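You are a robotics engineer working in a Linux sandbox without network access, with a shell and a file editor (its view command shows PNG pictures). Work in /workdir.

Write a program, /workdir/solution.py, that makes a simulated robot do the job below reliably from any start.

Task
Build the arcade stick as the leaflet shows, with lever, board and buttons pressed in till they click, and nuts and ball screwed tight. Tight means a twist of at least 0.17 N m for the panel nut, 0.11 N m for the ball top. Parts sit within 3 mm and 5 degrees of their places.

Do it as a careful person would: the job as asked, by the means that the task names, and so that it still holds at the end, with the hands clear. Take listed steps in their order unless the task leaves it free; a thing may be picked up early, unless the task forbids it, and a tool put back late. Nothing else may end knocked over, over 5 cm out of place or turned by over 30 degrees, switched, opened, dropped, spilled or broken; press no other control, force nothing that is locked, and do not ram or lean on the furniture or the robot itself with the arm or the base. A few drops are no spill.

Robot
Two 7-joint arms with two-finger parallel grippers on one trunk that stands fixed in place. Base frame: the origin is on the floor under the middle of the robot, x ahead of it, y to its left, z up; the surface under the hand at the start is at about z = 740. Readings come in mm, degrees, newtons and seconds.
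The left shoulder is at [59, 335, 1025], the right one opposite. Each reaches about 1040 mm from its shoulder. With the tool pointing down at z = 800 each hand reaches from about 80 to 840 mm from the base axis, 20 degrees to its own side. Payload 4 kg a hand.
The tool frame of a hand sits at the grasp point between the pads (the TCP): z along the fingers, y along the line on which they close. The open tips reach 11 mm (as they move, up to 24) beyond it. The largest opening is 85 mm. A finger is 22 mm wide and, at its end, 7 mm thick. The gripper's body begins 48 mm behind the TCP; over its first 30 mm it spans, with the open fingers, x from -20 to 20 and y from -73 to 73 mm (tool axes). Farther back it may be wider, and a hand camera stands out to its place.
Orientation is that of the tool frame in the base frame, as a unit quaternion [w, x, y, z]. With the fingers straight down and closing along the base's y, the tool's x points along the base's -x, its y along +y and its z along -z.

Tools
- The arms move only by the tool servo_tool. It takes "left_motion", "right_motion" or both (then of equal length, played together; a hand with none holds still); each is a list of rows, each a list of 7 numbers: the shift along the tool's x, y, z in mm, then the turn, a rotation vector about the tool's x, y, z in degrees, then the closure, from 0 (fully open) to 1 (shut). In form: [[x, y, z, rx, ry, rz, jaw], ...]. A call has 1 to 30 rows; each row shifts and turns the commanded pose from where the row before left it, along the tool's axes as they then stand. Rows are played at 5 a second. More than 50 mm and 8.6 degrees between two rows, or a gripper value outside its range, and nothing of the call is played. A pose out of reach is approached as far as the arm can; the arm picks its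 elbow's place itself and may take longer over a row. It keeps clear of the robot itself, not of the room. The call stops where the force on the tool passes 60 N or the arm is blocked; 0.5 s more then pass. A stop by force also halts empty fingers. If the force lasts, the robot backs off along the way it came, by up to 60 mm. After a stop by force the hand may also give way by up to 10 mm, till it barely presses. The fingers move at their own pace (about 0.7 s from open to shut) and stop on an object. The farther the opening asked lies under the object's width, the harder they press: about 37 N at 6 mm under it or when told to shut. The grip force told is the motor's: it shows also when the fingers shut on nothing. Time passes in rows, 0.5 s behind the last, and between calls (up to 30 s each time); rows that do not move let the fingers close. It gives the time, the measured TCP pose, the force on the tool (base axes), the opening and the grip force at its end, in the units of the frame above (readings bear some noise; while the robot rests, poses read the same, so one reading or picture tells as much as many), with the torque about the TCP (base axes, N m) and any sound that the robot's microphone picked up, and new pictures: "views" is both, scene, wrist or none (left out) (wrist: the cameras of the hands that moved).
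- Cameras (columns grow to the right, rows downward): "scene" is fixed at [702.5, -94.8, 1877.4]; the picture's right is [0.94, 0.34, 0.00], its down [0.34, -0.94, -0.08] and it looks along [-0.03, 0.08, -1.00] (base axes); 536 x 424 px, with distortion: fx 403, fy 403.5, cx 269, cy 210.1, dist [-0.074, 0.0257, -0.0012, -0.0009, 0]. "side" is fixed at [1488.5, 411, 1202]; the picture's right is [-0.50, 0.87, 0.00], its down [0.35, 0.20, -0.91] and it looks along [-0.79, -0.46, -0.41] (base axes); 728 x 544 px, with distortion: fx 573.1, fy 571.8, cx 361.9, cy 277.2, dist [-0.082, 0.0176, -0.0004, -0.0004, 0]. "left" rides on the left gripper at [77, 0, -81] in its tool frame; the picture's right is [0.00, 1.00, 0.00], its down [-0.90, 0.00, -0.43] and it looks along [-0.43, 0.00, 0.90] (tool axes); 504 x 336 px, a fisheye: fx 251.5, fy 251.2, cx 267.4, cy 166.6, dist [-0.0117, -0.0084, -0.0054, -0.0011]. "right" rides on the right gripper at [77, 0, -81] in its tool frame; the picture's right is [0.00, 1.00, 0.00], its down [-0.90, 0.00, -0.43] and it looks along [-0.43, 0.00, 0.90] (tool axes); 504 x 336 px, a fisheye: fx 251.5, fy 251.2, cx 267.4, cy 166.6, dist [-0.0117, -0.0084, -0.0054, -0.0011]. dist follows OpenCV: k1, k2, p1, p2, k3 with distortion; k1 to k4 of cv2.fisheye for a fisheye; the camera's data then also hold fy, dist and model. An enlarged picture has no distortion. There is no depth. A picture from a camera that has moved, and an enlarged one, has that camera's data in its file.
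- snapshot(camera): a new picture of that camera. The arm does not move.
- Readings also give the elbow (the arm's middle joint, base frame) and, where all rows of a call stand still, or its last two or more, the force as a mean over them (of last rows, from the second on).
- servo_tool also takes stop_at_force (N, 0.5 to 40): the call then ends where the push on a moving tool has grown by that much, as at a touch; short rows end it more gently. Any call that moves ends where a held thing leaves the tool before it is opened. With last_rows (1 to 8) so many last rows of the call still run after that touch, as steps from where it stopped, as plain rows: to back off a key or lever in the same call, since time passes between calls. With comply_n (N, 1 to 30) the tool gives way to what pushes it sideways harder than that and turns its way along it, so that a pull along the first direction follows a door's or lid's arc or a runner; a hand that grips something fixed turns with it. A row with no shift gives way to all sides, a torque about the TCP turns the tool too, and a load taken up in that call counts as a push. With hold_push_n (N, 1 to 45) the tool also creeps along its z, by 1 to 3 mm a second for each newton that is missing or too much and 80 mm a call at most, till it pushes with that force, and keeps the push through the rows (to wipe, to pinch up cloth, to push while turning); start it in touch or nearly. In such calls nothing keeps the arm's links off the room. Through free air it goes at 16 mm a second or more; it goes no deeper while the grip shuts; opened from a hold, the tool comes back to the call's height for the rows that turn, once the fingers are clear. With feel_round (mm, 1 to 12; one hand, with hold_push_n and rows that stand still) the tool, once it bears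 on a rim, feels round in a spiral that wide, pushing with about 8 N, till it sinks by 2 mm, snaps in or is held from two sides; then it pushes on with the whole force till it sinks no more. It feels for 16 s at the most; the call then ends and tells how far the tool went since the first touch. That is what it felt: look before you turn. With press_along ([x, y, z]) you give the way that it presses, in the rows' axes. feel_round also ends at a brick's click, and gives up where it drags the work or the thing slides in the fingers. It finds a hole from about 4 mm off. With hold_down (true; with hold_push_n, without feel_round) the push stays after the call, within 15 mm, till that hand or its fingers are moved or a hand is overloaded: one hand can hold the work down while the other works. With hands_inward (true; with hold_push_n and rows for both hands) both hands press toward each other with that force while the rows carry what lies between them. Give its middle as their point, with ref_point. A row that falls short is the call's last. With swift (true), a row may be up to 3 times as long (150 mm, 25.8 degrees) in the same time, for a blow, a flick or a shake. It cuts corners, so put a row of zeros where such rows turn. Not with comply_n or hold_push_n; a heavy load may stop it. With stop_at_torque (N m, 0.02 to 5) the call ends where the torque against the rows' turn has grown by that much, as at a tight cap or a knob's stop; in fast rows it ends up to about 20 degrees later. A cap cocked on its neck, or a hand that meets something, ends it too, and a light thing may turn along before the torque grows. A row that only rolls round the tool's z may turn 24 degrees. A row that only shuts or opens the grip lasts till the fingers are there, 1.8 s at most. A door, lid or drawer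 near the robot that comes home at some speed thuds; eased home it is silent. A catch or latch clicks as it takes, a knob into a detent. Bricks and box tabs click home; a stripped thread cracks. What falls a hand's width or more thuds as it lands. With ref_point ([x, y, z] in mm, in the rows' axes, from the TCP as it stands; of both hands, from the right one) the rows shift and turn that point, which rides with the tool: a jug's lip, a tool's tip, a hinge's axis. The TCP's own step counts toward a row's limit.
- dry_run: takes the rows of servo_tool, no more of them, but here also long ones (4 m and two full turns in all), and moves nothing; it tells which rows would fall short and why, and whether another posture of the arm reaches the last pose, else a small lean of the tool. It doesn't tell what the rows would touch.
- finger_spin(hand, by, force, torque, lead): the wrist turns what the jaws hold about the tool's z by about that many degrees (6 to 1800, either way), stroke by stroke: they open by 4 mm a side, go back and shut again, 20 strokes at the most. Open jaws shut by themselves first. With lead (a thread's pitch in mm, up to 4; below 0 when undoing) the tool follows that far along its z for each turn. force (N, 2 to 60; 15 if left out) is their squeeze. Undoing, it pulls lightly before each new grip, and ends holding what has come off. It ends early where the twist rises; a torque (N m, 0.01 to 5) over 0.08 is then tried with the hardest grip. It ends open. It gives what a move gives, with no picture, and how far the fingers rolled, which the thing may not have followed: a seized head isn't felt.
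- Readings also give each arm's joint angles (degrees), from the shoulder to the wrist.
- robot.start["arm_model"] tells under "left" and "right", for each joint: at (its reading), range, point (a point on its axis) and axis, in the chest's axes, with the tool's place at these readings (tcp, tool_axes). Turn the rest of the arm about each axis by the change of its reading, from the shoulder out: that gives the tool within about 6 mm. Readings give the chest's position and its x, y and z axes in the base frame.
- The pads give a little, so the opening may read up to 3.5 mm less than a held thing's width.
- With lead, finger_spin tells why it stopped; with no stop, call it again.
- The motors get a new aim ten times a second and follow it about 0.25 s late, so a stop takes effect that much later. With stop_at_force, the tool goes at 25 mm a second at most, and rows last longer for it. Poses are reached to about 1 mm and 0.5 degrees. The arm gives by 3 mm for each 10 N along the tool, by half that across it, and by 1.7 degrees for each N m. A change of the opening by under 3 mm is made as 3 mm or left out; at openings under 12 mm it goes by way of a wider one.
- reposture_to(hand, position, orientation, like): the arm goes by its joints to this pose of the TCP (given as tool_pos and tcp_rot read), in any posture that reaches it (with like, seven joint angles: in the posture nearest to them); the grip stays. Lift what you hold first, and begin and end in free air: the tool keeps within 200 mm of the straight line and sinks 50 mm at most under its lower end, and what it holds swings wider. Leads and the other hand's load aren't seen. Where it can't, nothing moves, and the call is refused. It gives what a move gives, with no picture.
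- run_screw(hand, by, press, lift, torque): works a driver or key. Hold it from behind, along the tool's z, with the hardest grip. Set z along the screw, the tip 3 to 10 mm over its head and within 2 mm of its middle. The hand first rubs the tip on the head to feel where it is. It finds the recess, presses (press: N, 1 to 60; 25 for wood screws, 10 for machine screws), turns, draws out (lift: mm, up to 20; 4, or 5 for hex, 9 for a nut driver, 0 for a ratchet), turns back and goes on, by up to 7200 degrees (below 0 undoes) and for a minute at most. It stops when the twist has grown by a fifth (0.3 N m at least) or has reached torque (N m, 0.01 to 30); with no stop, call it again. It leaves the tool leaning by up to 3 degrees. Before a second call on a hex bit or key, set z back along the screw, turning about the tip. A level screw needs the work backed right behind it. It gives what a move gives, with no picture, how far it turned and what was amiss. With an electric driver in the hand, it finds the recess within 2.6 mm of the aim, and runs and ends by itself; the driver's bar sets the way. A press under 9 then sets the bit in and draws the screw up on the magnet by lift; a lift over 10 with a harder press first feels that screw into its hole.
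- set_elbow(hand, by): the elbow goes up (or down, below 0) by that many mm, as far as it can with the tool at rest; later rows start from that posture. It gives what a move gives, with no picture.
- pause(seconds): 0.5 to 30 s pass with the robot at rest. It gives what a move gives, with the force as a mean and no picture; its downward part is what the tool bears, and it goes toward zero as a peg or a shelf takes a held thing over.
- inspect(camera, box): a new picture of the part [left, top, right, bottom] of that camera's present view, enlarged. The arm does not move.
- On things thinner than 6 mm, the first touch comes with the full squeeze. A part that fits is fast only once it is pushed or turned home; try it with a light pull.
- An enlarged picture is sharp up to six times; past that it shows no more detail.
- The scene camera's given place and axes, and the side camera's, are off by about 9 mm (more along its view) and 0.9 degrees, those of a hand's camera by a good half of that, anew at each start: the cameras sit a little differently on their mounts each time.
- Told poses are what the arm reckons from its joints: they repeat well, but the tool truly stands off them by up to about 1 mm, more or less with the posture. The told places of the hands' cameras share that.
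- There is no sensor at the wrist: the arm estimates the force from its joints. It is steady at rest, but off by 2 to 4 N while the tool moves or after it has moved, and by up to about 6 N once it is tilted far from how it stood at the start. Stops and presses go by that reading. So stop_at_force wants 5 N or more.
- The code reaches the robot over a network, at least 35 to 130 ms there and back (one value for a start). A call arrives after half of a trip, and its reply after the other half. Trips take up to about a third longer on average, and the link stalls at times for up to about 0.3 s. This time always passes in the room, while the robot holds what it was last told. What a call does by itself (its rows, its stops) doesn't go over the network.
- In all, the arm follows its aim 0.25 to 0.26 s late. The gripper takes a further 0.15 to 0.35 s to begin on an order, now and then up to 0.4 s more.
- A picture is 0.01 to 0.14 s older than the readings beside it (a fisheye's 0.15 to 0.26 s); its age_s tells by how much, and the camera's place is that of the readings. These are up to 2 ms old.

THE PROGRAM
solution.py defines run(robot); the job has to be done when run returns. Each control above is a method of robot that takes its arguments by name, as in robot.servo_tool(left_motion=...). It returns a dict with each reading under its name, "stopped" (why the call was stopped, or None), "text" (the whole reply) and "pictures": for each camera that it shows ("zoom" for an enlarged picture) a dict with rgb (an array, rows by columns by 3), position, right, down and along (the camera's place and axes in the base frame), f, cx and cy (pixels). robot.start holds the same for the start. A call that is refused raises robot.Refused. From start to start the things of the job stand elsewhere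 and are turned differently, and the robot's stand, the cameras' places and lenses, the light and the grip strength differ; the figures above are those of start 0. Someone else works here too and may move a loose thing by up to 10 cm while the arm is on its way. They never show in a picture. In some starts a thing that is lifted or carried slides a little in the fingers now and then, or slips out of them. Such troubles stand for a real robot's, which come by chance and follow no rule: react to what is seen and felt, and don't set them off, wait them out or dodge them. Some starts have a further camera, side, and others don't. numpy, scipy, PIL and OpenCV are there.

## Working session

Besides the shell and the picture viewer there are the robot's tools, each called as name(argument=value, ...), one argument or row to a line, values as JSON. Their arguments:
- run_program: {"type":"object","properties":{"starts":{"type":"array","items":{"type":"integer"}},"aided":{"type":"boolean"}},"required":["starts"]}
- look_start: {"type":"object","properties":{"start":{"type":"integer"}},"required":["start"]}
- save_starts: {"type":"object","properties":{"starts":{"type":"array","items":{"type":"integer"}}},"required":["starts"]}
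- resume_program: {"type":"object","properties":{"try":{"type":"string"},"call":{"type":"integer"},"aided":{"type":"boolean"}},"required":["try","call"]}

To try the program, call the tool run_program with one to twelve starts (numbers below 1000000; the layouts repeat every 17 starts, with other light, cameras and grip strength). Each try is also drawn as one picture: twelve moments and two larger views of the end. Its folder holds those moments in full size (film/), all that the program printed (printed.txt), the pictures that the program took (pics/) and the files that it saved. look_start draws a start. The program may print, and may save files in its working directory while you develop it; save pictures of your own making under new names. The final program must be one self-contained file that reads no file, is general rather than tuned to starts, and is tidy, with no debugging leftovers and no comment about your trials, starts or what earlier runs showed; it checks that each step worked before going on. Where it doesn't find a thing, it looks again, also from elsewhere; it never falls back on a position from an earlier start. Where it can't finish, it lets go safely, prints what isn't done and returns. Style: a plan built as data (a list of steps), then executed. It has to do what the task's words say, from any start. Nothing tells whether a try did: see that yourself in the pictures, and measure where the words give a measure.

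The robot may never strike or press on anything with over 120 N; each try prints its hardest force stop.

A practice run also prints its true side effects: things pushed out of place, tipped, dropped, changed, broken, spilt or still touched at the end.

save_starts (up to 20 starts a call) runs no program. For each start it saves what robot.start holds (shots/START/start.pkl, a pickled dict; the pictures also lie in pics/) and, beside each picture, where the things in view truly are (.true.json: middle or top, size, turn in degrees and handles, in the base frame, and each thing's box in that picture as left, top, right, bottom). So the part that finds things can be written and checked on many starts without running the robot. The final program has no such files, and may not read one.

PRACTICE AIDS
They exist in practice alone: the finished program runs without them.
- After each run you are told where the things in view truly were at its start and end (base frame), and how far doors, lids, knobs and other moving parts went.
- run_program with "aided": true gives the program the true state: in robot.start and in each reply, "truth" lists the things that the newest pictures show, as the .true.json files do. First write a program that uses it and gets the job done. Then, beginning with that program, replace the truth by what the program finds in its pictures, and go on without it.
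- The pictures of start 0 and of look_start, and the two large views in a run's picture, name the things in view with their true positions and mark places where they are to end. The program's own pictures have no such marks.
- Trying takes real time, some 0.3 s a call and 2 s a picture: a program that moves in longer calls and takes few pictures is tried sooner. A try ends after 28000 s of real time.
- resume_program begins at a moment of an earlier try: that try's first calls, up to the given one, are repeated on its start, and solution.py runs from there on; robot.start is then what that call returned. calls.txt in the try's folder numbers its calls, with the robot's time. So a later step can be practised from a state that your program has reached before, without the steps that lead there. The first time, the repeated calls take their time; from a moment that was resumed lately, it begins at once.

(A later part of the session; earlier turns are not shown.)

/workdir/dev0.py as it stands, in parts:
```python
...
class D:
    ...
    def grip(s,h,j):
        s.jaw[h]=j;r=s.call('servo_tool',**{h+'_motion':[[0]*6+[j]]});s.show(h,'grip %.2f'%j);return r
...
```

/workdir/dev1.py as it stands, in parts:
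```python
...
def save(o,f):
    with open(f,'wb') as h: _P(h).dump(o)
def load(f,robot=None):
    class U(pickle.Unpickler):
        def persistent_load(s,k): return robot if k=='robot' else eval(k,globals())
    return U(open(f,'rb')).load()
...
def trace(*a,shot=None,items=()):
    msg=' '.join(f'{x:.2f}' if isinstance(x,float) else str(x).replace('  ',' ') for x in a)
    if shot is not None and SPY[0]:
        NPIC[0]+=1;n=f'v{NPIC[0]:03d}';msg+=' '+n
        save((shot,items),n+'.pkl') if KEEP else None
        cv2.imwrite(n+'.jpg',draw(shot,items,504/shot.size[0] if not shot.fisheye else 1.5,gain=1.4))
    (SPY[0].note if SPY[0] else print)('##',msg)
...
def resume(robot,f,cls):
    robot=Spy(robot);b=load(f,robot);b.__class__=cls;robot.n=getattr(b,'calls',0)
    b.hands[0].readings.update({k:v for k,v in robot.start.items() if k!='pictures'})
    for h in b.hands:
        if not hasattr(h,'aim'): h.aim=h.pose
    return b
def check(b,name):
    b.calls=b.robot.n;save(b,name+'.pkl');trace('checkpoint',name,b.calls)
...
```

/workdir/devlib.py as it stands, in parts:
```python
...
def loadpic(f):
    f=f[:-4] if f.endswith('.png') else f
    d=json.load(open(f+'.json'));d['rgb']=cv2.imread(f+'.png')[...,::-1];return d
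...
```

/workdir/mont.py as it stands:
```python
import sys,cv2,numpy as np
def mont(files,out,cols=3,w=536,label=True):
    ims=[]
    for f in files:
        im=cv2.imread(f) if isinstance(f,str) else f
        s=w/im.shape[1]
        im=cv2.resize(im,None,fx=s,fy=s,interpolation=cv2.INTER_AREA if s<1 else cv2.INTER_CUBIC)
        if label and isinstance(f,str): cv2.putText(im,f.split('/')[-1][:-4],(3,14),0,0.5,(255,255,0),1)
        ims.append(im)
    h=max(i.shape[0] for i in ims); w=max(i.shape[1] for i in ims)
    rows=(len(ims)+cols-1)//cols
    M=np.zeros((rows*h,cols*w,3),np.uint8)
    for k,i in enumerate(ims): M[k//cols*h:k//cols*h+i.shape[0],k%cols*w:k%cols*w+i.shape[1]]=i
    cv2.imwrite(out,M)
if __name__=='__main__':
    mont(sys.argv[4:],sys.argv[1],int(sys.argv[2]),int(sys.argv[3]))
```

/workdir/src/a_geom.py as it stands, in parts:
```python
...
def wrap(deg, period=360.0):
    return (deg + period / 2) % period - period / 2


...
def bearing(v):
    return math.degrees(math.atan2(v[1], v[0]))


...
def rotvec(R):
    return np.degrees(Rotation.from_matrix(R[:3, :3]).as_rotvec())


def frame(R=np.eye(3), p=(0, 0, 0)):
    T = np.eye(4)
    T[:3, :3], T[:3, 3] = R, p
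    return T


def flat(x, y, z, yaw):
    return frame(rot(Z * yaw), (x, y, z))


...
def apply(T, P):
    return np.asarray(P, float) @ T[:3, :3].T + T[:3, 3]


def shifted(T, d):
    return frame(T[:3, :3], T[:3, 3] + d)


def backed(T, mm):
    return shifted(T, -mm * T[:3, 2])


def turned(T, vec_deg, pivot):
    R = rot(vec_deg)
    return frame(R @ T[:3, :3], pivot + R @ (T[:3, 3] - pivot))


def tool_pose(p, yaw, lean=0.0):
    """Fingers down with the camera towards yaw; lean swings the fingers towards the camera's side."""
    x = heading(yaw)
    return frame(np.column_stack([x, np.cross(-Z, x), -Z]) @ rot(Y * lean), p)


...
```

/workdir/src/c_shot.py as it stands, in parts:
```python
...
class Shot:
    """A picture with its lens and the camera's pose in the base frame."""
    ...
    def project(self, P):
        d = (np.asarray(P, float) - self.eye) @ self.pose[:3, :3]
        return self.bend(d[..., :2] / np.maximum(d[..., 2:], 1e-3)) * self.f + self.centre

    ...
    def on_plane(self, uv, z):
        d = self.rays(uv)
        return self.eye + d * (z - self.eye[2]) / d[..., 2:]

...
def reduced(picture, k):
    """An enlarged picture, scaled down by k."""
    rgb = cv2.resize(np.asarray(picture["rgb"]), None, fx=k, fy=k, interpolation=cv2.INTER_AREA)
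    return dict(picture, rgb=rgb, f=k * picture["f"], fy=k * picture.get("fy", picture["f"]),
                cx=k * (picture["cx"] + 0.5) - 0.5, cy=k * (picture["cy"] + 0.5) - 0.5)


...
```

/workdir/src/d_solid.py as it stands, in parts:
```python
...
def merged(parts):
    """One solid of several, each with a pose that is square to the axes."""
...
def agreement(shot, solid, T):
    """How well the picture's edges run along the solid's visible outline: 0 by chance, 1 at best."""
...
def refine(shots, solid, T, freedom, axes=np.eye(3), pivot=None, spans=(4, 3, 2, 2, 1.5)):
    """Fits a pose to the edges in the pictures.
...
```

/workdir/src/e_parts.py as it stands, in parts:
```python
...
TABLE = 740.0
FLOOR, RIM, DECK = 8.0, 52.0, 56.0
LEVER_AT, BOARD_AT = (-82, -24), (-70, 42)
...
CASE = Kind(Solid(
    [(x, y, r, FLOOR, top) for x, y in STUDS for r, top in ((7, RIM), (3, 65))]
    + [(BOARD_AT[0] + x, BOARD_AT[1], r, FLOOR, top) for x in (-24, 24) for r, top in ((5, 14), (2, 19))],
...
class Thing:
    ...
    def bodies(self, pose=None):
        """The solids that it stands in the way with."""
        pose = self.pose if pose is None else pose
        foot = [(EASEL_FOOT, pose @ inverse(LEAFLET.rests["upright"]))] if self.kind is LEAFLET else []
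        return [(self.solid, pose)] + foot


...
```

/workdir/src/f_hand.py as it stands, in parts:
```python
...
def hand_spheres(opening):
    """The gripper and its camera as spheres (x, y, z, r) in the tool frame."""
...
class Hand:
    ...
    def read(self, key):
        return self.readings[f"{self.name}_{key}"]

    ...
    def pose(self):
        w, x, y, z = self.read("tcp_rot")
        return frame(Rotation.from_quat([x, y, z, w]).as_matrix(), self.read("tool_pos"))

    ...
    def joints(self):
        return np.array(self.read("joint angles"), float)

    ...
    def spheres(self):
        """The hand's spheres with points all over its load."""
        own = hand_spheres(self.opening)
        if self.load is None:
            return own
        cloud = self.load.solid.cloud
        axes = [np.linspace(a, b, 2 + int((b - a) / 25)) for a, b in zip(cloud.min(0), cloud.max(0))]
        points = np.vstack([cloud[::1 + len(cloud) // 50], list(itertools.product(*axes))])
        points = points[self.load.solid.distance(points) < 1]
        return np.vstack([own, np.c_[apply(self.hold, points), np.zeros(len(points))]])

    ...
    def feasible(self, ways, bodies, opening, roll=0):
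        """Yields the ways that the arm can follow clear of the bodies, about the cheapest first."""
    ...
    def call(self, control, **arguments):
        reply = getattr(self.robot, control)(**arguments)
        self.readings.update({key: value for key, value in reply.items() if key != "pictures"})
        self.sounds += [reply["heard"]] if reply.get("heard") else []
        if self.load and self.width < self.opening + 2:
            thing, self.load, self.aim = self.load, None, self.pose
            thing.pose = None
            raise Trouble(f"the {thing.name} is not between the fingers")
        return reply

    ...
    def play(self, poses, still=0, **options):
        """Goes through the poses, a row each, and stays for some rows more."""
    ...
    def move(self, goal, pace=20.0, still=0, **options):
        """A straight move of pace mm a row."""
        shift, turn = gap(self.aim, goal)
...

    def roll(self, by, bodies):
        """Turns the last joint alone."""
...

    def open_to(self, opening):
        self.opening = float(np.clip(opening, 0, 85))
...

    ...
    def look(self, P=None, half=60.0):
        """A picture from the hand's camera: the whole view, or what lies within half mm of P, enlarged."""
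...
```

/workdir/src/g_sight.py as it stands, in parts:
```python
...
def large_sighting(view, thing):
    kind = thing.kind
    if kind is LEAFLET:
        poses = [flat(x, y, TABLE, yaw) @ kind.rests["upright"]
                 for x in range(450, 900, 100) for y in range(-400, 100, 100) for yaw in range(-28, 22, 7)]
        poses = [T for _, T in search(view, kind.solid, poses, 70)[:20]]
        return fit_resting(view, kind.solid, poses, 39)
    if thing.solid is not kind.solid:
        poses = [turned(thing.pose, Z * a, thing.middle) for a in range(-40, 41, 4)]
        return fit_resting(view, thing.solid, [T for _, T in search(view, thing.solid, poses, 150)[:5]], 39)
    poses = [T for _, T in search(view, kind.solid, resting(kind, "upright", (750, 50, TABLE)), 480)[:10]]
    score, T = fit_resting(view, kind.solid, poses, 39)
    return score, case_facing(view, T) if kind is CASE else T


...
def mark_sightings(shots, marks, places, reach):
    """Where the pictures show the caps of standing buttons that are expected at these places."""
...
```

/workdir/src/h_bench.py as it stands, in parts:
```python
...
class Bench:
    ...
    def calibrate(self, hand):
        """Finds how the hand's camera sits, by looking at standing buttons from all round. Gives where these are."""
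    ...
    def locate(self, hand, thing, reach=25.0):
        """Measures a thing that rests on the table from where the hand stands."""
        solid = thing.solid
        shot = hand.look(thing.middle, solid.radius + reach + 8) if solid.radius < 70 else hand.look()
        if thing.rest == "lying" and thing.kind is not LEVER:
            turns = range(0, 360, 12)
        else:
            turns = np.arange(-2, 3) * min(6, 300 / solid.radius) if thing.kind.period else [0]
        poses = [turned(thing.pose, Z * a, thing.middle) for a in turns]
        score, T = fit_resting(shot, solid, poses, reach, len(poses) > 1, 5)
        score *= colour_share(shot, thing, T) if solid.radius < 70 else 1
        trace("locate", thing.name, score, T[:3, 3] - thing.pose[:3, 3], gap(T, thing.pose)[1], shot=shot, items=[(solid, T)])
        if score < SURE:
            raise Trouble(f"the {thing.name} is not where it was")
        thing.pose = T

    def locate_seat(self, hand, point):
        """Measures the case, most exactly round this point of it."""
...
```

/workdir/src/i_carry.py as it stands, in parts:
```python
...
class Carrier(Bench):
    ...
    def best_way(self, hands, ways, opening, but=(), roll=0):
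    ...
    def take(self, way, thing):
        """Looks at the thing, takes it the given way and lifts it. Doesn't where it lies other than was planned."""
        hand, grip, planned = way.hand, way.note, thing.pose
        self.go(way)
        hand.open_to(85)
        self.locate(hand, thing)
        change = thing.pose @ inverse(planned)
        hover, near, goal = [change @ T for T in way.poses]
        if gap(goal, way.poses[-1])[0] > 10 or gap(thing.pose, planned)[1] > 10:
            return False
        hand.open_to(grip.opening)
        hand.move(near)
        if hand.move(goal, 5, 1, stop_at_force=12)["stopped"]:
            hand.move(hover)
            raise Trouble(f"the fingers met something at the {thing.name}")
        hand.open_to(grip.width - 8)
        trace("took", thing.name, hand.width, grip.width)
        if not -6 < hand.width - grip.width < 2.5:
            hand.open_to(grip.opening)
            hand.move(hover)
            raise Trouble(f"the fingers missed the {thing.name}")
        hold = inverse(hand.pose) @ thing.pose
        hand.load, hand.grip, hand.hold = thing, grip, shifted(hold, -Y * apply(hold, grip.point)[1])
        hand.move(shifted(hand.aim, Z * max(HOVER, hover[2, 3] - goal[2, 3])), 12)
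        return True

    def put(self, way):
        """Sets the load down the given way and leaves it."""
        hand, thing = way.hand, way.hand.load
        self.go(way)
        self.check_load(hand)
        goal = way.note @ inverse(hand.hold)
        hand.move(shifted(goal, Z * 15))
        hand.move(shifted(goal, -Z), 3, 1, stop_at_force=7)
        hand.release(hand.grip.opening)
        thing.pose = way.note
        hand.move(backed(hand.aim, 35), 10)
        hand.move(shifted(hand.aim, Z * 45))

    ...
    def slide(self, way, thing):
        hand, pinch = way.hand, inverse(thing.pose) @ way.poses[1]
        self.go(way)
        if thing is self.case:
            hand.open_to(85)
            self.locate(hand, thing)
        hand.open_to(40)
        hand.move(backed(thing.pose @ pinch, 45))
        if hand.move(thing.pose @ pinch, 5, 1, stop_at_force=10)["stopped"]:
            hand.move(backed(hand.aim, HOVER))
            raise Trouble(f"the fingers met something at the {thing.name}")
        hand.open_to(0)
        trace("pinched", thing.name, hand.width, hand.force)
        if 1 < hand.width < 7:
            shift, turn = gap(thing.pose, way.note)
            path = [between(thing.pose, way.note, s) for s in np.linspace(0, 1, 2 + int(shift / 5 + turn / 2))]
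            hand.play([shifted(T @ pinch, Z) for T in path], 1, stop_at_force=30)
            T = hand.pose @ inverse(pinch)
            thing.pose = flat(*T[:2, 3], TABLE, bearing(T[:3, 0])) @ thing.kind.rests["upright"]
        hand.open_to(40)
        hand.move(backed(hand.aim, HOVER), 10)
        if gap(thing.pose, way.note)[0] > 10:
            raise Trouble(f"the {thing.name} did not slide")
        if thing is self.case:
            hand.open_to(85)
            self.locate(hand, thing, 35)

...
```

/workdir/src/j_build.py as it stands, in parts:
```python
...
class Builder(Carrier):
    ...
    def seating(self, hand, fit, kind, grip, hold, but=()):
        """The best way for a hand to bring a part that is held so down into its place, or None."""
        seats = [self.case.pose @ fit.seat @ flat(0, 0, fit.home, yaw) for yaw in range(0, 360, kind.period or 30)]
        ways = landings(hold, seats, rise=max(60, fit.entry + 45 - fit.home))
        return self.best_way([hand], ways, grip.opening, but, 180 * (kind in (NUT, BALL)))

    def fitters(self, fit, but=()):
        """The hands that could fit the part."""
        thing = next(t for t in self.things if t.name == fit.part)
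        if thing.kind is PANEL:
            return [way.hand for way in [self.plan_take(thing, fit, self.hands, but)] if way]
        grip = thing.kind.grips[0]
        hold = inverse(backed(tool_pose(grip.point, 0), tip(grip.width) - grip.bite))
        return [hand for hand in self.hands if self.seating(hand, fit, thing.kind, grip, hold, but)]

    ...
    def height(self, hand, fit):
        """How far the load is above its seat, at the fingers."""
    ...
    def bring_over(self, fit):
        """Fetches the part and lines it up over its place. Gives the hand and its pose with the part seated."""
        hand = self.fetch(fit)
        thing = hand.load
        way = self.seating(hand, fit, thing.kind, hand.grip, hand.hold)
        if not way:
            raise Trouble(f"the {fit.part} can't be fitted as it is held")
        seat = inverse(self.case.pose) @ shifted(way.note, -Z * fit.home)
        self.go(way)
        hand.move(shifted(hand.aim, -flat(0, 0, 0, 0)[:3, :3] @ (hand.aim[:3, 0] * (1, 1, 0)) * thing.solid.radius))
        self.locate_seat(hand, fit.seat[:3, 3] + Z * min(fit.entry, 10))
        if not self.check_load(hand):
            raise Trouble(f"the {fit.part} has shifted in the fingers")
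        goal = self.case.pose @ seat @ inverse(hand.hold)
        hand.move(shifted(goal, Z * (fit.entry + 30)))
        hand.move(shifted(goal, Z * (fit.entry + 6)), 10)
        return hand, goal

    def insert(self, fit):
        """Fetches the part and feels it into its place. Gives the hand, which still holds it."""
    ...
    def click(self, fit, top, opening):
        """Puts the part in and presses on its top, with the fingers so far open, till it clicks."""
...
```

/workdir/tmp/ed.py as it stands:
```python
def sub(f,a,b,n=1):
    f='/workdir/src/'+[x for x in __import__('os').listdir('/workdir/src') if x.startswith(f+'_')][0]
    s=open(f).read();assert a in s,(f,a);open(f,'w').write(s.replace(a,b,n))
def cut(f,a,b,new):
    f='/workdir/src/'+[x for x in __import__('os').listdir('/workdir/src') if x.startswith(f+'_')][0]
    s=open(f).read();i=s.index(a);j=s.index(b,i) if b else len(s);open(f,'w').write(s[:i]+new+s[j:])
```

```bash
cd /workdir && python - <<'EOF'
exec(open('tmp/ed.py').read())
sub('i','hand.open_to(grip.width - 8)','hand.open_to(0)')
sub('i','if not -6 < hand.width - grip.width < 2.5:','if not 0.45 * grip.width < hand.width < grip.width + 3:')
sub('f','if self.load and self.width < self.opening + 2:','if self.load and self.width < 2.5:')
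sub('f','own = hand_spheres(self.opening)','own = hand_spheres(min(85.0, self.width))')
cut('h','''        if thing.rest == "lying" and thing.kind is not LEVER''','''        poses = [turned(thing.pose''','''        period = 360 if thing.rest == "lying" else thing.kind.period
        turns = np.arange(-2, 3) * 2 if solid.radius > 70 else wrap(np.arange(0, period, 7.5), period) if period else [0]
''')
EOF
cat > solution.py <<'EOF'
exec(open('/workdir/dev1.py').read())
def run(robot):
    b=resume(robot,'/workdir/runs/018_start3/c1.pkl',Builder)
    b.click(Fit('board',flat(*BOARD_AT,14,0),6,2),13,18);check(b,'c2')
    b.lay(Fit('panel',flat(0,0,RIM,0),46,0));check(b,'c3')
EOF
python - <<'EOF'
s=open('/workdir/dev1.py').read()
s+='''
def _sg(s): return {k:v for k,v in s.__dict__.items()}
'''
EOF
```

```text
(no output)
```

resume_program(
  try="018_start3",
  call=205,
)

```text
start 3: the program ran to its end; ended at 507 s after 80 calls; force stops 0; side effects: none; picture: runs/019_start3/film.png
truly, at the start (base frame, mm): arcade stick case middle [628.0, -26.0, 773.0], turned 101.0 degrees; top panel middle [964.0, 34.0, 754.0], turned 160.0 degrees; shaft sleeve middle [326.0, -187.0, 760.0], turned -37.0 degrees; dust cover middle [434.0, -155.0, 746.0], turned 144.0 degrees; lever unit middle [901.0, -247.0, 766.0], turned -49.0 degrees; encoder board middle [1009.0, -222.0, 746.0], turned 85.0 degrees; arcade button middle [480.0, -11.0, 757.0], turned -158.0 degrees; arcade button middle [477.0, 100.0, 757.0], turned -65.0 degrees; arcade button middle [428.0, 236.0, 757.0], turned -10.0 degrees; arcade button middle [402.0, 161.0, 757.0], turned 96.0 degrees; arcade button middle [339.0, 204.0, 757.0], turned 138.0 degrees; arcade button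 middle [466.0, -90.0, 757.0], turned -65.0 degrees; arcade button middle [318.0, -44.0, 757.0], turned 33.0 degrees; arcade button middle [375.0, 76.0, 757.0], turned -25.0 degrees; small button middle [820.0, -134.0, 753.0], turned -127.0 degrees; small button middle [313.0, -295.0, 753.0], turned 171.0 degrees
truly, at the end (base frame, mm): arcade stick case middle [628.0, -26.0, 773.0], turned 101.0 degrees; top panel middle [628.0, -27.0, 792.0], turned 101.0 degrees; shaft sleeve middle [326.0, -187.0, 760.0], turned -37.0 degrees; dust cover middle [434.0, -155.0, 746.0], turned 144.0 degrees; lever unit middle [668.0, -102.0, 792.0], turned 101.0 degrees; encoder board middle [601.0, -103.0, 760.0], turned 101.0 degrees; arcade button middle [480.0, -11.0, 757.0], turned -158.0 degrees; arcade button middle [477.0, 100.0, 757.0], turned -65.0 degrees; arcade button middle [428.0, 236.0, 757.0], turned -10.0 degrees; arcade button middle [402.0, 161.0, 757.0], turned 96.0 degrees; arcade button middle [339.0, 204.0, 757.0], turned 138.0 degrees; arcade button middle [466.0, -90.0, 757.0], turned -65.0 degrees; arcade button middle [318.0, -44.0, 757.0], turned 33.0 degrees; arcade button middle [375.0, 76.0, 757.0], turned -25.0 degrees; small button middle [820.0, -134.0, 753.0], turned -127.0 degrees; small button middle [313.0, -295.0, 753.0], turned 171.0 degrees
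```

```bash
cd /workdir && ./lg 019 . 150 | grep -E "##|saf|hold_push" ; python mont.py tmp/a.png 4 400 runs/019_start3/v*.jpg
```

```text
## stage board right 41.64 [ 0.75 0.14 -0.64] [ 0.74 0.2 -0.64] [570. 195. 740.]
## locate board 0.91 [-2.85 -1.92 0. ] 0.16 v001
214 t391.4 S 7r[-0,0,30,-0,0,0]j0.35 saf=12 -> r [996.7,-223.5,765.9] F[0.1,-1.4,1.9] w56.4 g0.0  
## took board 34.30 41.64
## load board [-0.1  0.43 0.4 ] [-1.02 1.96 9.11] [ 0.34 0.41 -0.08] v002
223 t405.0 S 7r[-12.2,-0,10.4,-0,-0,-0]j1.00 saf=7 -> r [553.5,192.8,771.7] F[1.5,0.7,2.8] w34.3 g38.6  
## locate board 0.88 [-3.23 0.71 0. ] 8.56 v003
238 t431.5 S 7r[0,0,30,0,0,0]j0.44 saf=12 -> l [566.7,195.8,766.6] F[1.5,0,0.2] w48.3 g0.1  
## took board 34.00 34
## locate case 0.76 [2.48 0.72 0. ] 0.22 v004
## seat 0.72 [-0.38 0.31 0. ] [628.76 -25.77] 101.34 v005
## load board [0.84 0.84 0.59] [ 0.24 -0.04 -1.15] [-0.27 -0.39 0.18] v006
251 t446.9 S 5r[-0.1,0,10,0,0,0]j1.00 saf=7 -> l [601.2,-102.7,785.1] F[-0.7,0.5,4.2] w34.0 g38.7  
## down 5.35 [ 0.06 -0.44]
252 t449.5 S 10r[0,0,0,0,0,0]j1.00 hold_push_n=9 feel_round=4 press_along=[-0, 0, 1] -> l [600.5,-102.4,779.9] F[2.8,0.8,-0.5] w34.0 g38.8 STOP stoppe
## felt 0.15 [-0.64 -0.14]
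253 t450.5 S 2r[0,-0,-0.9,0,0,0]j1.00 saf=7 -> l [600.5,-102.4,779.9] F[3.2,0.3,-3.4] w34.0 g39.0  
## down 0.15 [-0.64 -0.14]
257 t455.2 S 4r[-0.1,0,9.1,0,0,0]j0.79 saf=7 -> l [601.3,-102.7,790.3] F[2,-0.8,0] w17.7 g0.0  
## touch -0.79
258 t457.8 S 10r[0,0,0,0,0,0]j0.79 hold_push_n=1 -> l [601.2,-102.7,790.3] F[2.2,-0.9,0.1] w18.0 g0.2  
## checkpoint c2 259
## locate panel 0.92 [ 0.74 -1.16 0. ] 0.24 v007
267 t470.9 S 6r[-16.7,0,18.6,-0,0,-0]j0.64 saf=12 -> l [946.3,66.8,771.1] F[1.4,-0.6,-1] w31.6 g0.0  
## took panel 9.50 10
## locate case 0.46 [-3.57 -1.34 0. ] 2.32 v008
## seat 0.00 [0. 0. 0.] [625.19 -27.12] 103.66 v009
## load panel [0.91 0.91 0.91] [ 0.45 -0.45 -1.43] [-0.04 0.15 0.02] v010
281 t495.2 S 19r[-35.2,0,39.4,0,0,0]j1.00 saf=7 -> l [641.5,5.4,816.3] F[-0.2,0.5,-0.2] w9.9 g38.5 STOP stopped in row 18 (left hand): the force on th
## down 6.44 [-0.17 0.63]
282 t503.2 S 10r[0,0,0,0,0,0]j1.00 hold_push_n=9 feel_round=4 press_along=[-0.7, -0, 0.7] -> l [645.1,5.4,808.3] F[0.9,-1.2,-0.6] w9.9 g38.6 STOP stop
## felt -1.36 [3.43 0.63]
283 t504.2 S 2r[0.2,-0,-0.3,0,0,0]j1.00 saf=7 -> l [645.1,5.4,808.3] F[1.1,-1.3,-0.9] w9.9 g38.9  
## down -1.37 [3.43 0.63]
## checkpoint c3 285
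```

View /workdir/tmp/a.png

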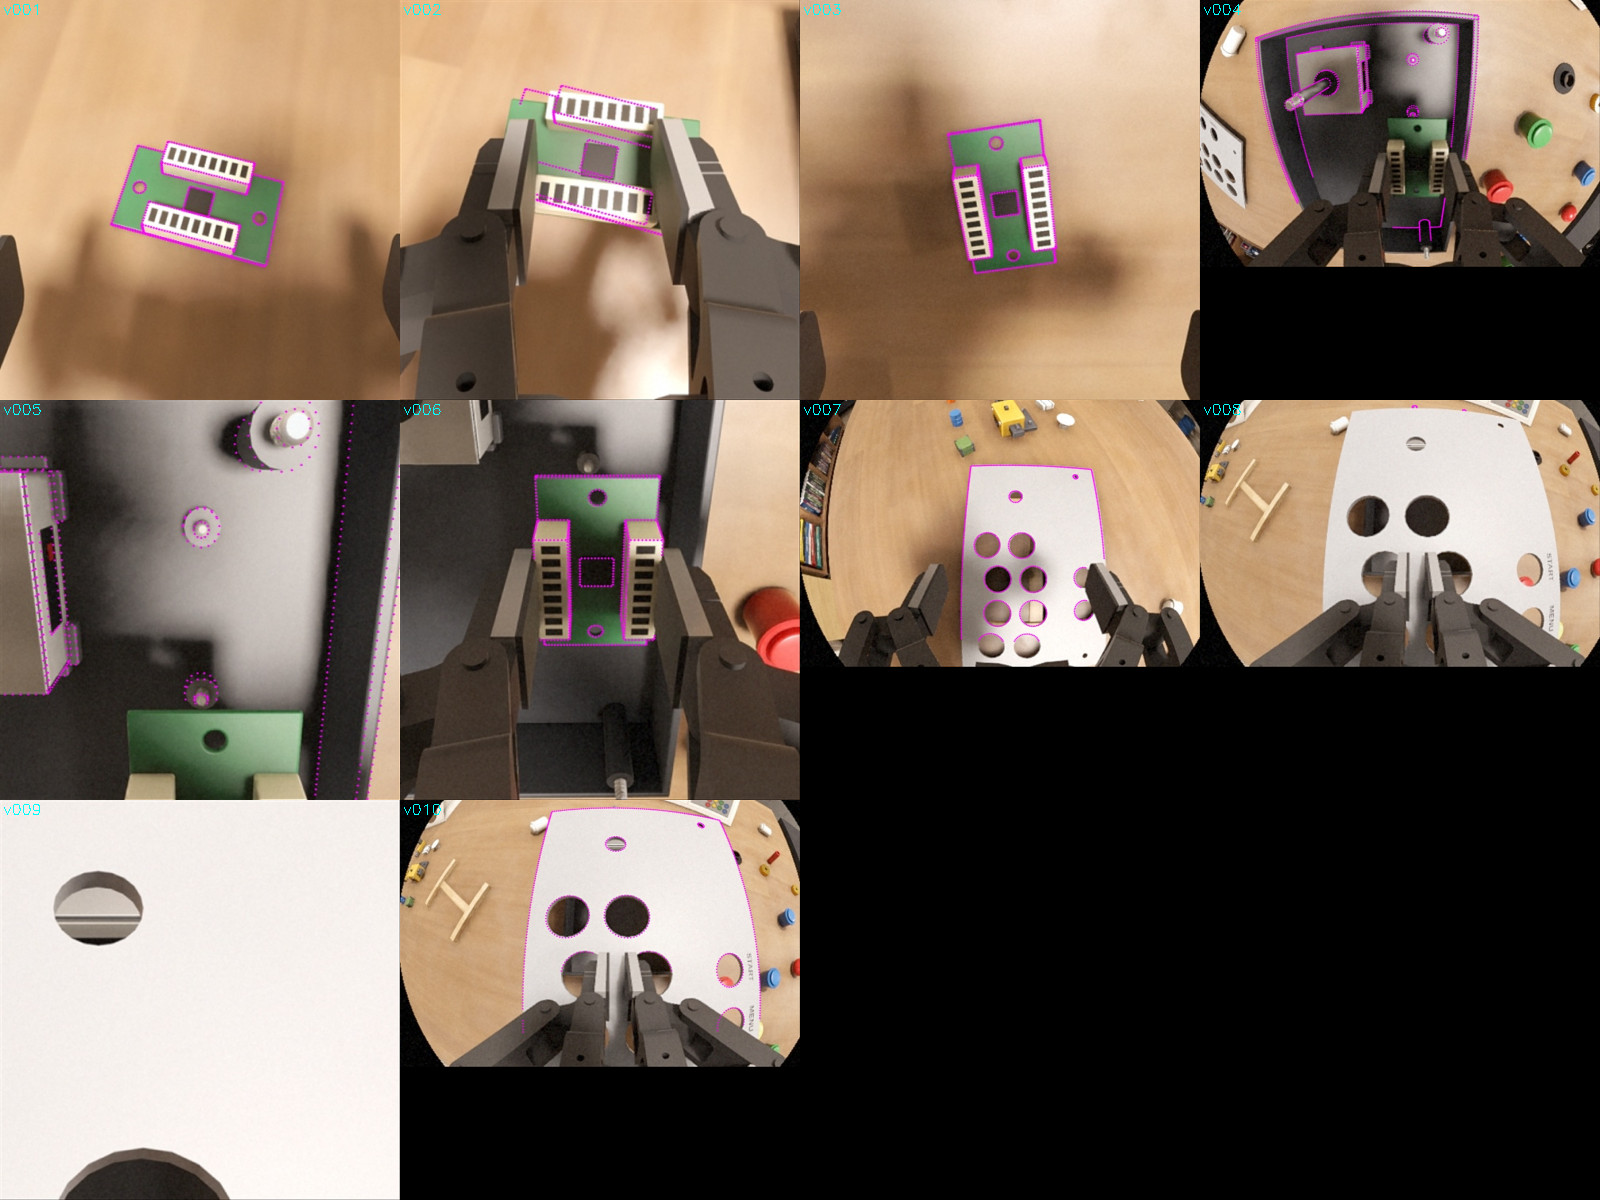

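```bash
cd /workdir && python - <<'EOF'
exec(open('tmp/ed.py').read())
sub('e','8.0, 52.0, 56.0','8.0, 50.0, 54.0')
sub('e','((7, RIM), (3, 65))','((6, RIM), (3, 66))')
sub('i','hand.move(shifted(goal, -Z), 3, 1, stop_at_force=7)','hand.move(shifted(goal, -Z * 8), 3, 1, stop_at_force=7)')
cut('j','''        return self.best_way([hand], ways, grip.opening''','    def fitters','''        for way in ways if kind is not PANEL else []:
            way.poses.insert(0, way.poses[0] @ frame(p=-X * kind.solid.radius))
        return self.best_way([hand], ways, grip.opening, but, 180 * (kind in (NUT, BALL)))

''')
cut('j','''        hand.move(shifted(hand.aim, -flat(''','''        if not self.check_load''','''        if thing.kind is not PANEL:
            self.locate_seat(hand, fit.seat[:3, 3] + Z * min(fit.entry, 10))
''')
EOF
cat >> dev1.py <<'EOF'
def show(r): trace([l for l in r['text'].split('\n') if not l.startswith(('left_','right_','chest','t:','left j','right j'))])
def rebuild(b,fits):
    b.case.solid=merged([(CASE.solid,np.eye(4))]+[(k.solid,T) for k,T in fits])
EOF
cat > solution.py <<'EOF'
exec(open('/workdir/dev1.py').read())
def run(robot):
    b=resume(robot,'/workdir/runs/019_start3/c3.pkl',Builder)
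    rebuild(b,[(LEVER,flat(*LEVER_AT,FLOOR,0)),(BOARD,flat(*BOARD_AT,14,0)),(PANEL,flat(0,0,RIM,0))])
    b.case.pose=flat(628,-26,740,101.4)
    fit=Fit('nut',flat(*STUDS[0],DECK,0),12,8)
    h,goal=b.bring_over(fit);check(b,'c4')
    h.move(shifted(goal,Z*2),2,1,stop_at_force=7);trace('h',b.height(h,fit))
    show(h.play([],10,hold_push_n=6,feel_round=3));trace('h',b.height(h,fit),h.pose[:2,3]-goal[:2,3],h.joints[6]);check(b,'c5')
    t=h.load;h.load=None
    for i in range(5):
        r=h.call('finger_spin',hand=h.name,by=720,lead=1.0,torque=0.25,force=15);show(r);trace('h',b.height(h,fit),h.joints[6])
    h.aim=h.pose;h.open_to(45);h.move(backed(h.aim,70));sh=h.look(apply(b.case.pose@fit.seat,Z*5),40);trace('end',shot=sh,items=[(NUT.solid,b.case.pose@fit.seat)])
EOF
```

```text
(no output)
```

resume_program(
  try="019_start3",
  call=285,
)

```text
start 3: the program ran to its end; ended at 760 s after 33 calls; force stops 0; side effects: none; picture: runs/020_start3/film.png
truly, at the start (base frame, mm): arcade stick case middle [628.0, -26.0, 773.0], turned 101.0 degrees; top panel middle [964.0, 34.0, 754.0], turned 160.0 degrees; shaft sleeve middle [326.0, -187.0, 760.0], turned -37.0 degrees; dust cover middle [434.0, -155.0, 746.0], turned 144.0 degrees; lever unit middle [901.0, -247.0, 766.0], turned -49.0 degrees; encoder board middle [1009.0, -222.0, 746.0], turned 85.0 degrees; arcade button middle [480.0, -11.0, 757.0], turned -158.0 degrees; arcade button middle [477.0, 100.0, 757.0], turned -65.0 degrees; arcade button middle [428.0, 236.0, 757.0], turned -10.0 degrees; arcade button middle [402.0, 161.0, 757.0], turned 96.0 degrees; arcade button middle [339.0, 204.0, 757.0], turned 138.0 degrees; arcade button middle [466.0, -90.0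, 757.0], turned -65.0 degrees; arcade button middle [318.0, -44.0, 757.0], turned 33.0 degrees; arcade button middle [375.0, 76.0, 757.0], turned -25.0 degrees; small button middle [820.0, -134.0, 753.0], turned -127.0 degrees; small button middle [313.0, -295.0, 753.0], turned 171.0 degrees
truly, at the end (base frame, mm): arcade stick case middle [627.0, -27.0, 773.0], turned 101.0 degrees; top panel middle [627.0, -28.0, 792.0], turned 101.0 degrees; shaft sleeve middle [326.0, -187.0, 760.0], turned -37.0 degrees; dust cover middle [434.0, -155.0, 746.0], turned 144.0 degrees; lever unit middle [666.0, -103.0, 792.0], turned 101.0 degrees; encoder board middle [599.0, -104.0, 760.0], turned 101.0 degrees; arcade button middle [480.0, -11.0, 757.0], turned -158.0 degrees; arcade button middle [477.0, 100.0, 757.0], turned -65.0 degrees; arcade button middle [428.0, 236.0, 757.0], turned -10.0 degrees; arcade button middle [402.0, 161.0, 757.0], turned 96.0 degrees; arcade button middle [339.0, 204.0, 757.0], turned 138.0 degrees; arcade button middle [466.0, -90.0, 757.0], turned -65.0 degrees; arcade button middle [318.0, -44.0, 757.0], turned 33.0 degrees; arcade button middle [375.0, 76.0, 757.0], turned -25.0 degrees; small button middle [820.0, -134.0, 753.0], turned -127.0 degrees; small button middle [313.0, -295.0, 753.0], turned 171.0 degrees
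```

```bash
cd /workdir && ./lg 020 . 330 | grep -E "##|saf|finger" | sed -E "s/\['.*//"; grep "^## \[" runs/020_start3/log.txt | cut -c1-500;  python mont.py tmp/a.png 5 320 runs/020_start3/v*.jpg
```

```text
## locate nut 0.46 [-0.6  0.76 0. ] 0.00 v001
296 t528.6 S 7r[0,0,30,0,0,0]j0.53 saf=12 -> r [353.8,-149.9,767.2] F[2.2,-0.7,2.7] w40.1 g0.0  
## took nut 24.80 25.60
## locate case 0.89 [-2.46 -0.7  0. ] 0.42 v002
## seat 0.86 [-0.12 -0.35 0. ] [625.43 -27.06] 101.81 v003
## load nut [0.82 0.83 0.82] [ 0.11 0.02 -1.61] [ 0.1  0.91 -0. ] v004
## checkpoint c4 307
308 t542.6 S 9r[0.3,-0.1,16,-0,-0,0]j1.00 saf=7 -> r [592,-151.2,826.8] F[0.4,-0.9,3.1] w24.8 g38.7 STOP stopped in row 9 (right hand): the force on the tool changed by as much as was asked; the commanded pose now lies on the row's line, as far along as the tool got ["stopped in row 9 (right hand): the force on the tool changed 
## h 7.31
## 
## h 7.31 [-2.52 0.07] 6.90
## checkpoint c5 309
310 t602.5 finger_spin by=720 lead=1.0 torque=0.2 force=15 -> r [591.5,-150.6,825.3] F[0.5,0.4,1.1] w38.1 g0.1  
## 
## h 5.82 -147.60
311 t662.0 finger_spin by=720 lead=1.0 torque=0.2 force=15 -> r [592.3,-150.5,824.4] F[-0.1,-1.1,2] w38.1 g0.0  
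## 
## h 4.92 -147.30
312 t720.9 finger_spin by=720 lead=1.0 torque=0.2 force=15 -> r [592.5,-150.4,825.1] F[1.6,-1,0.3] w37.7 g0.0  
## 
## h 5.62 -147.50
313 t744.9 finger_spin by=720 lead=1.0 torque=0.2 force=15 -> r [591.7,-151,824.6] F[2.9,0.6,-0.9] w37.1 g0.1 STOP the twist at the wrist rose to the torque asked for 
## 
## h 5.12 23.70
314 t756.8 finger_spin by=720 lead=1.0 torque=0.2 force=15 -> r [591.5,-151.2,824.6] F[2,-1.3,-0.3] w37.1 g0.0 STOP the twist at the wrist rose to the torque asked for 
## 
## h 5.12 16.40
## end v005
## ['the right tool went since the first touch: [-2.5, -0.5, -0.2]', 'stopped in row 10 (right hand): it sank and bears again, or is held from two sides; the commanded pose is now the measured one']
## ['fingers rolled: 720.0', 'strokes: 5']
## ['fingers rolled: 720.0', 'strokes: 5']
## ['fingers rolled: 720.0', 'strokes: 5']
## ['fingers rolled: 32.0', 'strokes: 2', 'stopped: the twist at the wrist rose to the torque asked for']
## ['fingers rolled: 2.0', 'strokes: 2', 'stopped: the twist at the wrist rose to the torque asked for']
```

View /workdir/tmp/a.png

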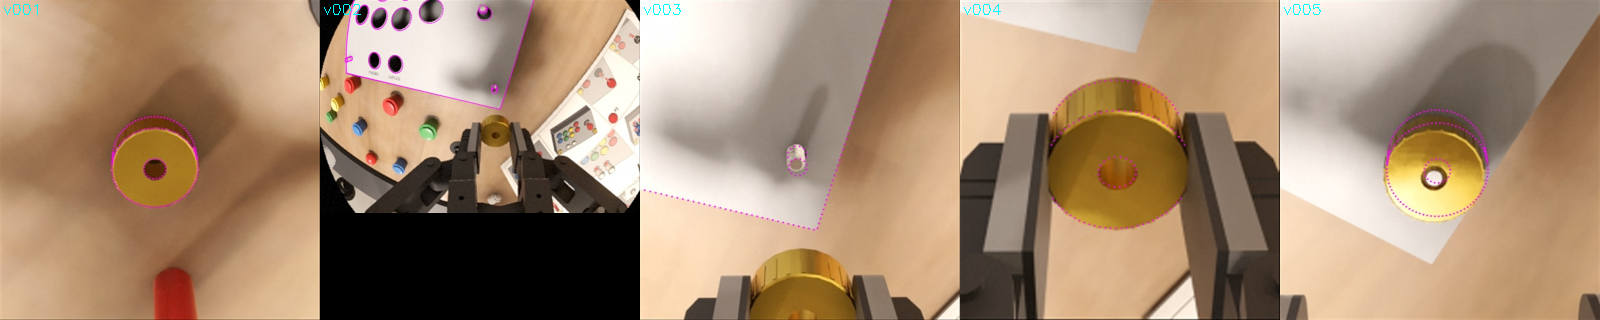

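```bash
cd /workdir && cat > tmp/t2.py <<'EOF'
exec(open('dev1.py').read())
for f in('020_start3/v002','020_start3/v003','019_start3/v007','019_start3/v010','019_start3/v004','019_start3/v005','018_start3/v004','018_start3/v005'):
    s,[(M,T)]=load(f'runs/{f}.pkl')
    if '018' in f: M=CASE.solid
    if 'v004' in f and '019' in f or 'v005' in f and '019' in f: M=merged([(CASE.solid,np.eye(4)),(LEVER.solid,flat(*LEVER_AT,8,0))])
    print(f,'eye',s.eye,'x',s.pose[:3,2],T[:3,3],bearing(T[:3,0]))
    for fr in([4,4,0,0,0,2],[4,4,4,0,0,2],[4,4,4,2,2,2]):
        U=T
        for _ in range(3): U=refine([s],M,U,fr)
        print('   ',U[:3,3],round(bearing(U[:3,0]),2),np.degrees(U[:2,2]),round(agreement(s,M,U),3))
b=load('runs/020_start3/c4.pkl')
for h in b.hands: print(h.fix[:3,3],rotvec(h.fix))
EOF
python tmp/t2.py
```

```text
020_start3/v002 eye [ 648.9  -117.93  976.66] x [-0.4  -0.19 -0.9 ] [625.54 -26.7  740.  ] 101.81664426049258
    [625.54 -26.7  740.  ] 101.82 [0. 0.] 0.889
    [626.38 -26.17 741.92] 101.82 [0. 0.] 0.919
    [626.53 -26.21 742.14] 101.87 [-0.08  0.17] 0.918
020_start3/v003 eye [ 648.9  -117.93  976.66] x [-0.4  -0.19 -0.9 ] [625.43 -27.06 740.  ] 101.81213057243804
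    [625.6  -27.09 740.  ] 101.72 [0. 0.] 0.865
    [625.73 -27.   740.33] 101.72 [0. 0.] 0.867
    [625.46 -27.12 739.81] 101.67 [ 0.29 -0.02] 0.864
019_start3/v007 eye [947.13  71.08 980.4 ] x [ 0.26 -0.1  -0.96] [964.22  34.71 752.  ] 159.98757329179927
    [964.23  34.71 752.  ] 159.98 [0. 0.] 0.921
    [963.71  34.17 754.59] 159.95 [0. 0.] 0.948
    [963.71  34.22 754.6 ] 159.94 [0.03 0.09] 0.948
019_start3/v010 eye [ 627.47  119.17 1010.82] x [ 0.05 -0.27 -0.96] [606.12  88.44 884.  ] 101.30469340318763
    [606.12  88.46 884.  ] 101.3 [ 0.01 -0.09] 0.906
    [606.12  88.46 884.01] 101.3 [ 0.01 -0.09] 0.906
    [606.12  88.46 884.01] 101.31 [ 0.02 -0.09] 0.906
019_start3/v004 eye [ 610.5  -140.08  923.83] x [-0.09  0.42 -0.9 ] [629.14 -26.08 740.  ] 101.34006457237965
    [628.81 -26.26 740.  ] 101.55 [0. 0.] 0.769
    [628.85 -26.25 739.88] 101.54 [0. 0.] 0.769
    [628.85 -26.23 740.09] 101.5 [0.37 0.09] 0.77
019_start3/v005 eye [ 610.5  -140.08  923.83] x [-0.09  0.42 -0.9 ] [628.76 -25.77 740.  ] 101.34020575277412
    [628.49 -25.82 740.  ] 101.53 [0. 0.] 0.723
    [628.41 -25.89 740.47] 101.51 [0. 0.] 0.721
    [628.45 -25.83 739.57] 101.44 [0.47 0.04] 0.733
018_start3/v004 eye [660.97 -79.4  941.94] x [ 0.09 -0.43 -0.9 ] [625.67 -26.62 740.  ] 101.55561544624562
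    [625.56 -26.35 740.  ] 101.79 [0. 0.] 0.726
    [625.56 -26.32 740.1 ] 101.81 [0. 0.] 0.726
    [625.59 -26.62 738.54] 101.86 [0.13 1.11] 0.723
018_start3/v005 eye [660.97 -79.4  942.04] x [ 0.09 -0.43 -0.9 ] [626.66 -26.8  740.  ] 101.56112455191958
    [626.07 -27.04 740.  ] 102.05 [0. 0.] 0.661
    [626.03 -26.97 740.49] 102.03 [0. 0.] 0.673
    [626.21 -26.86 740.13] 101.83 [0.55 0.49] 0.674
[-2.88  2.87  3.62] [-0.54  0.19  0.17]
[-5.26  4.08 -7.19] [-0.33 -0.19 -0.03]
```

```bash
cd /workdir && ls runs/013_start3/pics | grep json | head -60 | tr '\n' ' '; cat > tmp/t2.py <<'EOF'
exec(open('dev1.py').read())
b=load('runs/013_start3/c0.pkl')
marks=[t for t in b.things if t.kind is BUTTON];P0=np.array([apply(t.pose,CAP) for t in marks])
pics=[loadpic(f[:-5]) for f in sorted(glob.glob('runs/013_start3/pics/*.json')) if 'true' not in f]
pics=[p for p in pics if p['position'][2]<1100 and p['along'][2]<-.8][:18]
for h,ps in zip(b.hands,(pics[:9],pics[9:])):
    shots=[Shot(p,h.fix) if p.get('model') else Shot(reduced(p,.5),h.fix) for p in ps]
    seen=mark_sightings(shots,marks,P0,6)
    print(h.name,len(seen),[s.eye.round().tolist() for s in shots[::3]])
    for mode in range(4):
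        f0=[s.f.copy() for s in shots]
        def res(x):
            fix=frame(rot(x[3:6]),x[:3]);P=P0+np.c_[x[8:].reshape(-1,2),np.full(len(P0),x[6]*(mode&1))]
            for s,f in zip(shots,f0): s.pose=s.told@fix;s.f=f*(1+x[7]/100*(mode>1))
            return np.r_[np.ravel([(s.project(P[i])-uv)/.5 for s,i,uv in seen]),x/30]
        r=least_squares(res,np.zeros(8+2*len(P0)),loss='soft_l1');sd=np.sqrt(np.diag(np.linalg.inv(r.jac.T@r.jac)))
        print(mode,r.x[:8],'sd',sd[:8],round(r.cost,1));res(r.x*0)
    out=[]
    for s,i,uv in seen:
        s.pose=s.told@h.fix;T=frame(p=s.on_plane(uv,767)-CAP)
        for _ in range(2):T=refine([s],BUTTON.solid,T,[9,9,9,0,0,0])
        if not s.fisheye: out.append((round(np.linalg.norm(s.eye-T[:3,3])),round(T[2,3]-740,1)))
    print(out)
EOF
python tmp/t2.py
```

```text
left 0 []
0 [0. 0. 0. 0. 0. 0. 0. 0.] sd [30. 30. 30. 30. 30. 30. 30. 30.] 0.0
1 [0. 0. 0. 0. 0. 0. 0. 0.] sd [30. 30. 30. 30. 30. 30. 30. 30.] 0.0
2 [0. 0. 0. 0. 0. 0. 0. 0.] sd [30. 30. 30. 30. 30. 30. 30. 30.] 0.0
3 [0. 0. 0. 0. 0. 0. 0. 0.] sd [30. 30. 30. 30. 30. 30. 30. 30.] 0.0
[]
right 0 []
0 [0. 0. 0. 0. 0. 0. 0. 0.] sd [30. 30. 30. 30. 30. 30. 30. 30.] 0.0
1 [0. 0. 0. 0. 0. 0. 0. 0.] sd [30. 30. 30. 30. 30. 30. 30. 30.] 0.0
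2 [0. 0. 0. 0. 0. 0. 0. 0.] sd [30. 30. 30. 30. 30. 30. 30. 30.] 0.0
3 [0. 0. 0. 0. 0. 0. 0. 0.] sd [30. 30. 30. 30. 30. 30. 30. 30.] 0.0
[]ls: cannot access 'runs/013_start3/pics': No such file or directory
```

```bash
cd /workdir && du -sh runs; cat > solution.py <<'EOF'
exec(open('/workdir/dev1.py').read())
def run(robot):
    b=resume(robot,'/workdir/runs/019_start3/c3.pkl',Builder)
    rebuild(b,[(LEVER,flat(*LEVER_AT,FLOOR,0)),(BOARD,flat(*BOARD_AT,14,0)),(PANEL,flat(0,0,RIM,0))])
    b.case.pose=flat(628,-26,740,101.4);out={}
    P=apply(b.case.pose,(45,10,54))
    for h in b.hands:
        w=next(h.feasible([Way([tool_pose(P+Z*z,a) for z in(130,65)]) for a in range(0,360,30)],b.bodies(),85,roll=125))
        b.go(w);h.open_to(85);S=[]
        for z,rolls in((130,(-120,80,80,80)),(65,(0,-80,-80,-80))):
            h.move(frame(h.aim[:3,:3],P+Z*z))
            for by in rolls:
                if by: h.roll(by,b.bodies())
                S.append(h.look());S.append(h.look(P,50))
        h.move(backed(h.aim,60))
        C=[];look=h.look
        h.look=lambda *a: (C.append(look(*a)),C[-1])[1]
        old=h.fix;b.calibrate(h);del h.look
        out[h.name]=(S,C,old,h.fix)
    save((out,b),'cal.pkl')
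EOF
```

```text
345M	runs
```

resume_program(
  try="019_start3",
  call=285,
)

```text
start 3: the program ran to its end; ended at 765 s after 153 calls; force stops 0; side effects: none; picture: runs/021_start3/film.png
truly, at the start (base frame, mm): arcade stick case middle [628.0, -26.0, 773.0], turned 101.0 degrees; top panel middle [964.0, 34.0, 754.0], turned 160.0 degrees; shaft sleeve middle [326.0, -187.0, 760.0], turned -37.0 degrees; dust cover middle [434.0, -155.0, 746.0], turned 144.0 degrees; lever unit middle [901.0, -247.0, 766.0], turned -49.0 degrees; encoder board middle [1009.0, -222.0, 746.0], turned 85.0 degrees; arcade button middle [480.0, -11.0, 757.0], turned -158.0 degrees; arcade button middle [477.0, 100.0, 757.0], turned -65.0 degrees; arcade button middle [428.0, 236.0, 757.0], turned -10.0 degrees; arcade button middle [402.0, 161.0, 757.0], turned 96.0 degrees; arcade button middle [339.0, 204.0, 757.0], turned 138.0 degrees; arcade button middle [466.0, -90.0, 757.0], turned -65.0 degrees; arcade button middle [318.0, -44.0, 757.0], turned 33.0 degrees; arcade button middle [375.0, 76.0, 757.0], turned -25.0 degrees; small button middle [820.0, -134.0, 753.0], turned -127.0 degrees; small button middle [313.0, -295.0, 753.0], turned 171.0 degrees
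truly, at the end (base frame, mm): arcade stick case middle [628.0, -26.0, 773.0], turned 101.0 degrees; top panel middle [628.0, -27.0, 792.0], turned 101.0 degrees; shaft sleeve middle [326.0, -187.0, 760.0], turned -37.0 degrees; dust cover middle [434.0, -155.0, 746.0], turned 144.0 degrees; lever unit middle [668.0, -102.0, 792.0], turned 101.0 degrees; encoder board middle [601.0, -103.0, 760.0], turned 101.0 degrees; arcade button middle [480.0, -11.0, 757.0], turned -158.0 degrees; arcade button middle [477.0, 100.0, 757.0], turned -65.0 degrees; arcade button middle [428.0, 236.0, 757.0], turned -10.0 degrees; arcade button middle [402.0, 161.0, 757.0], turned 96.0 degrees; arcade button middle [339.0, 204.0, 757.0], turned 138.0 degrees; arcade button middle [466.0, -90.0, 757.0], turned -65.0 degrees; arcade button middle [318.0, -44.0, 757.0], turned 33.0 degrees; arcade button middle [375.0, 76.0, 757.0], turned -25.0 degrees; small button middle [820.0, -134.0, 753.0], turned -127.0 degrees; small button middle [313.0, -295.0, 753.0], turned 171.0 degrees
```

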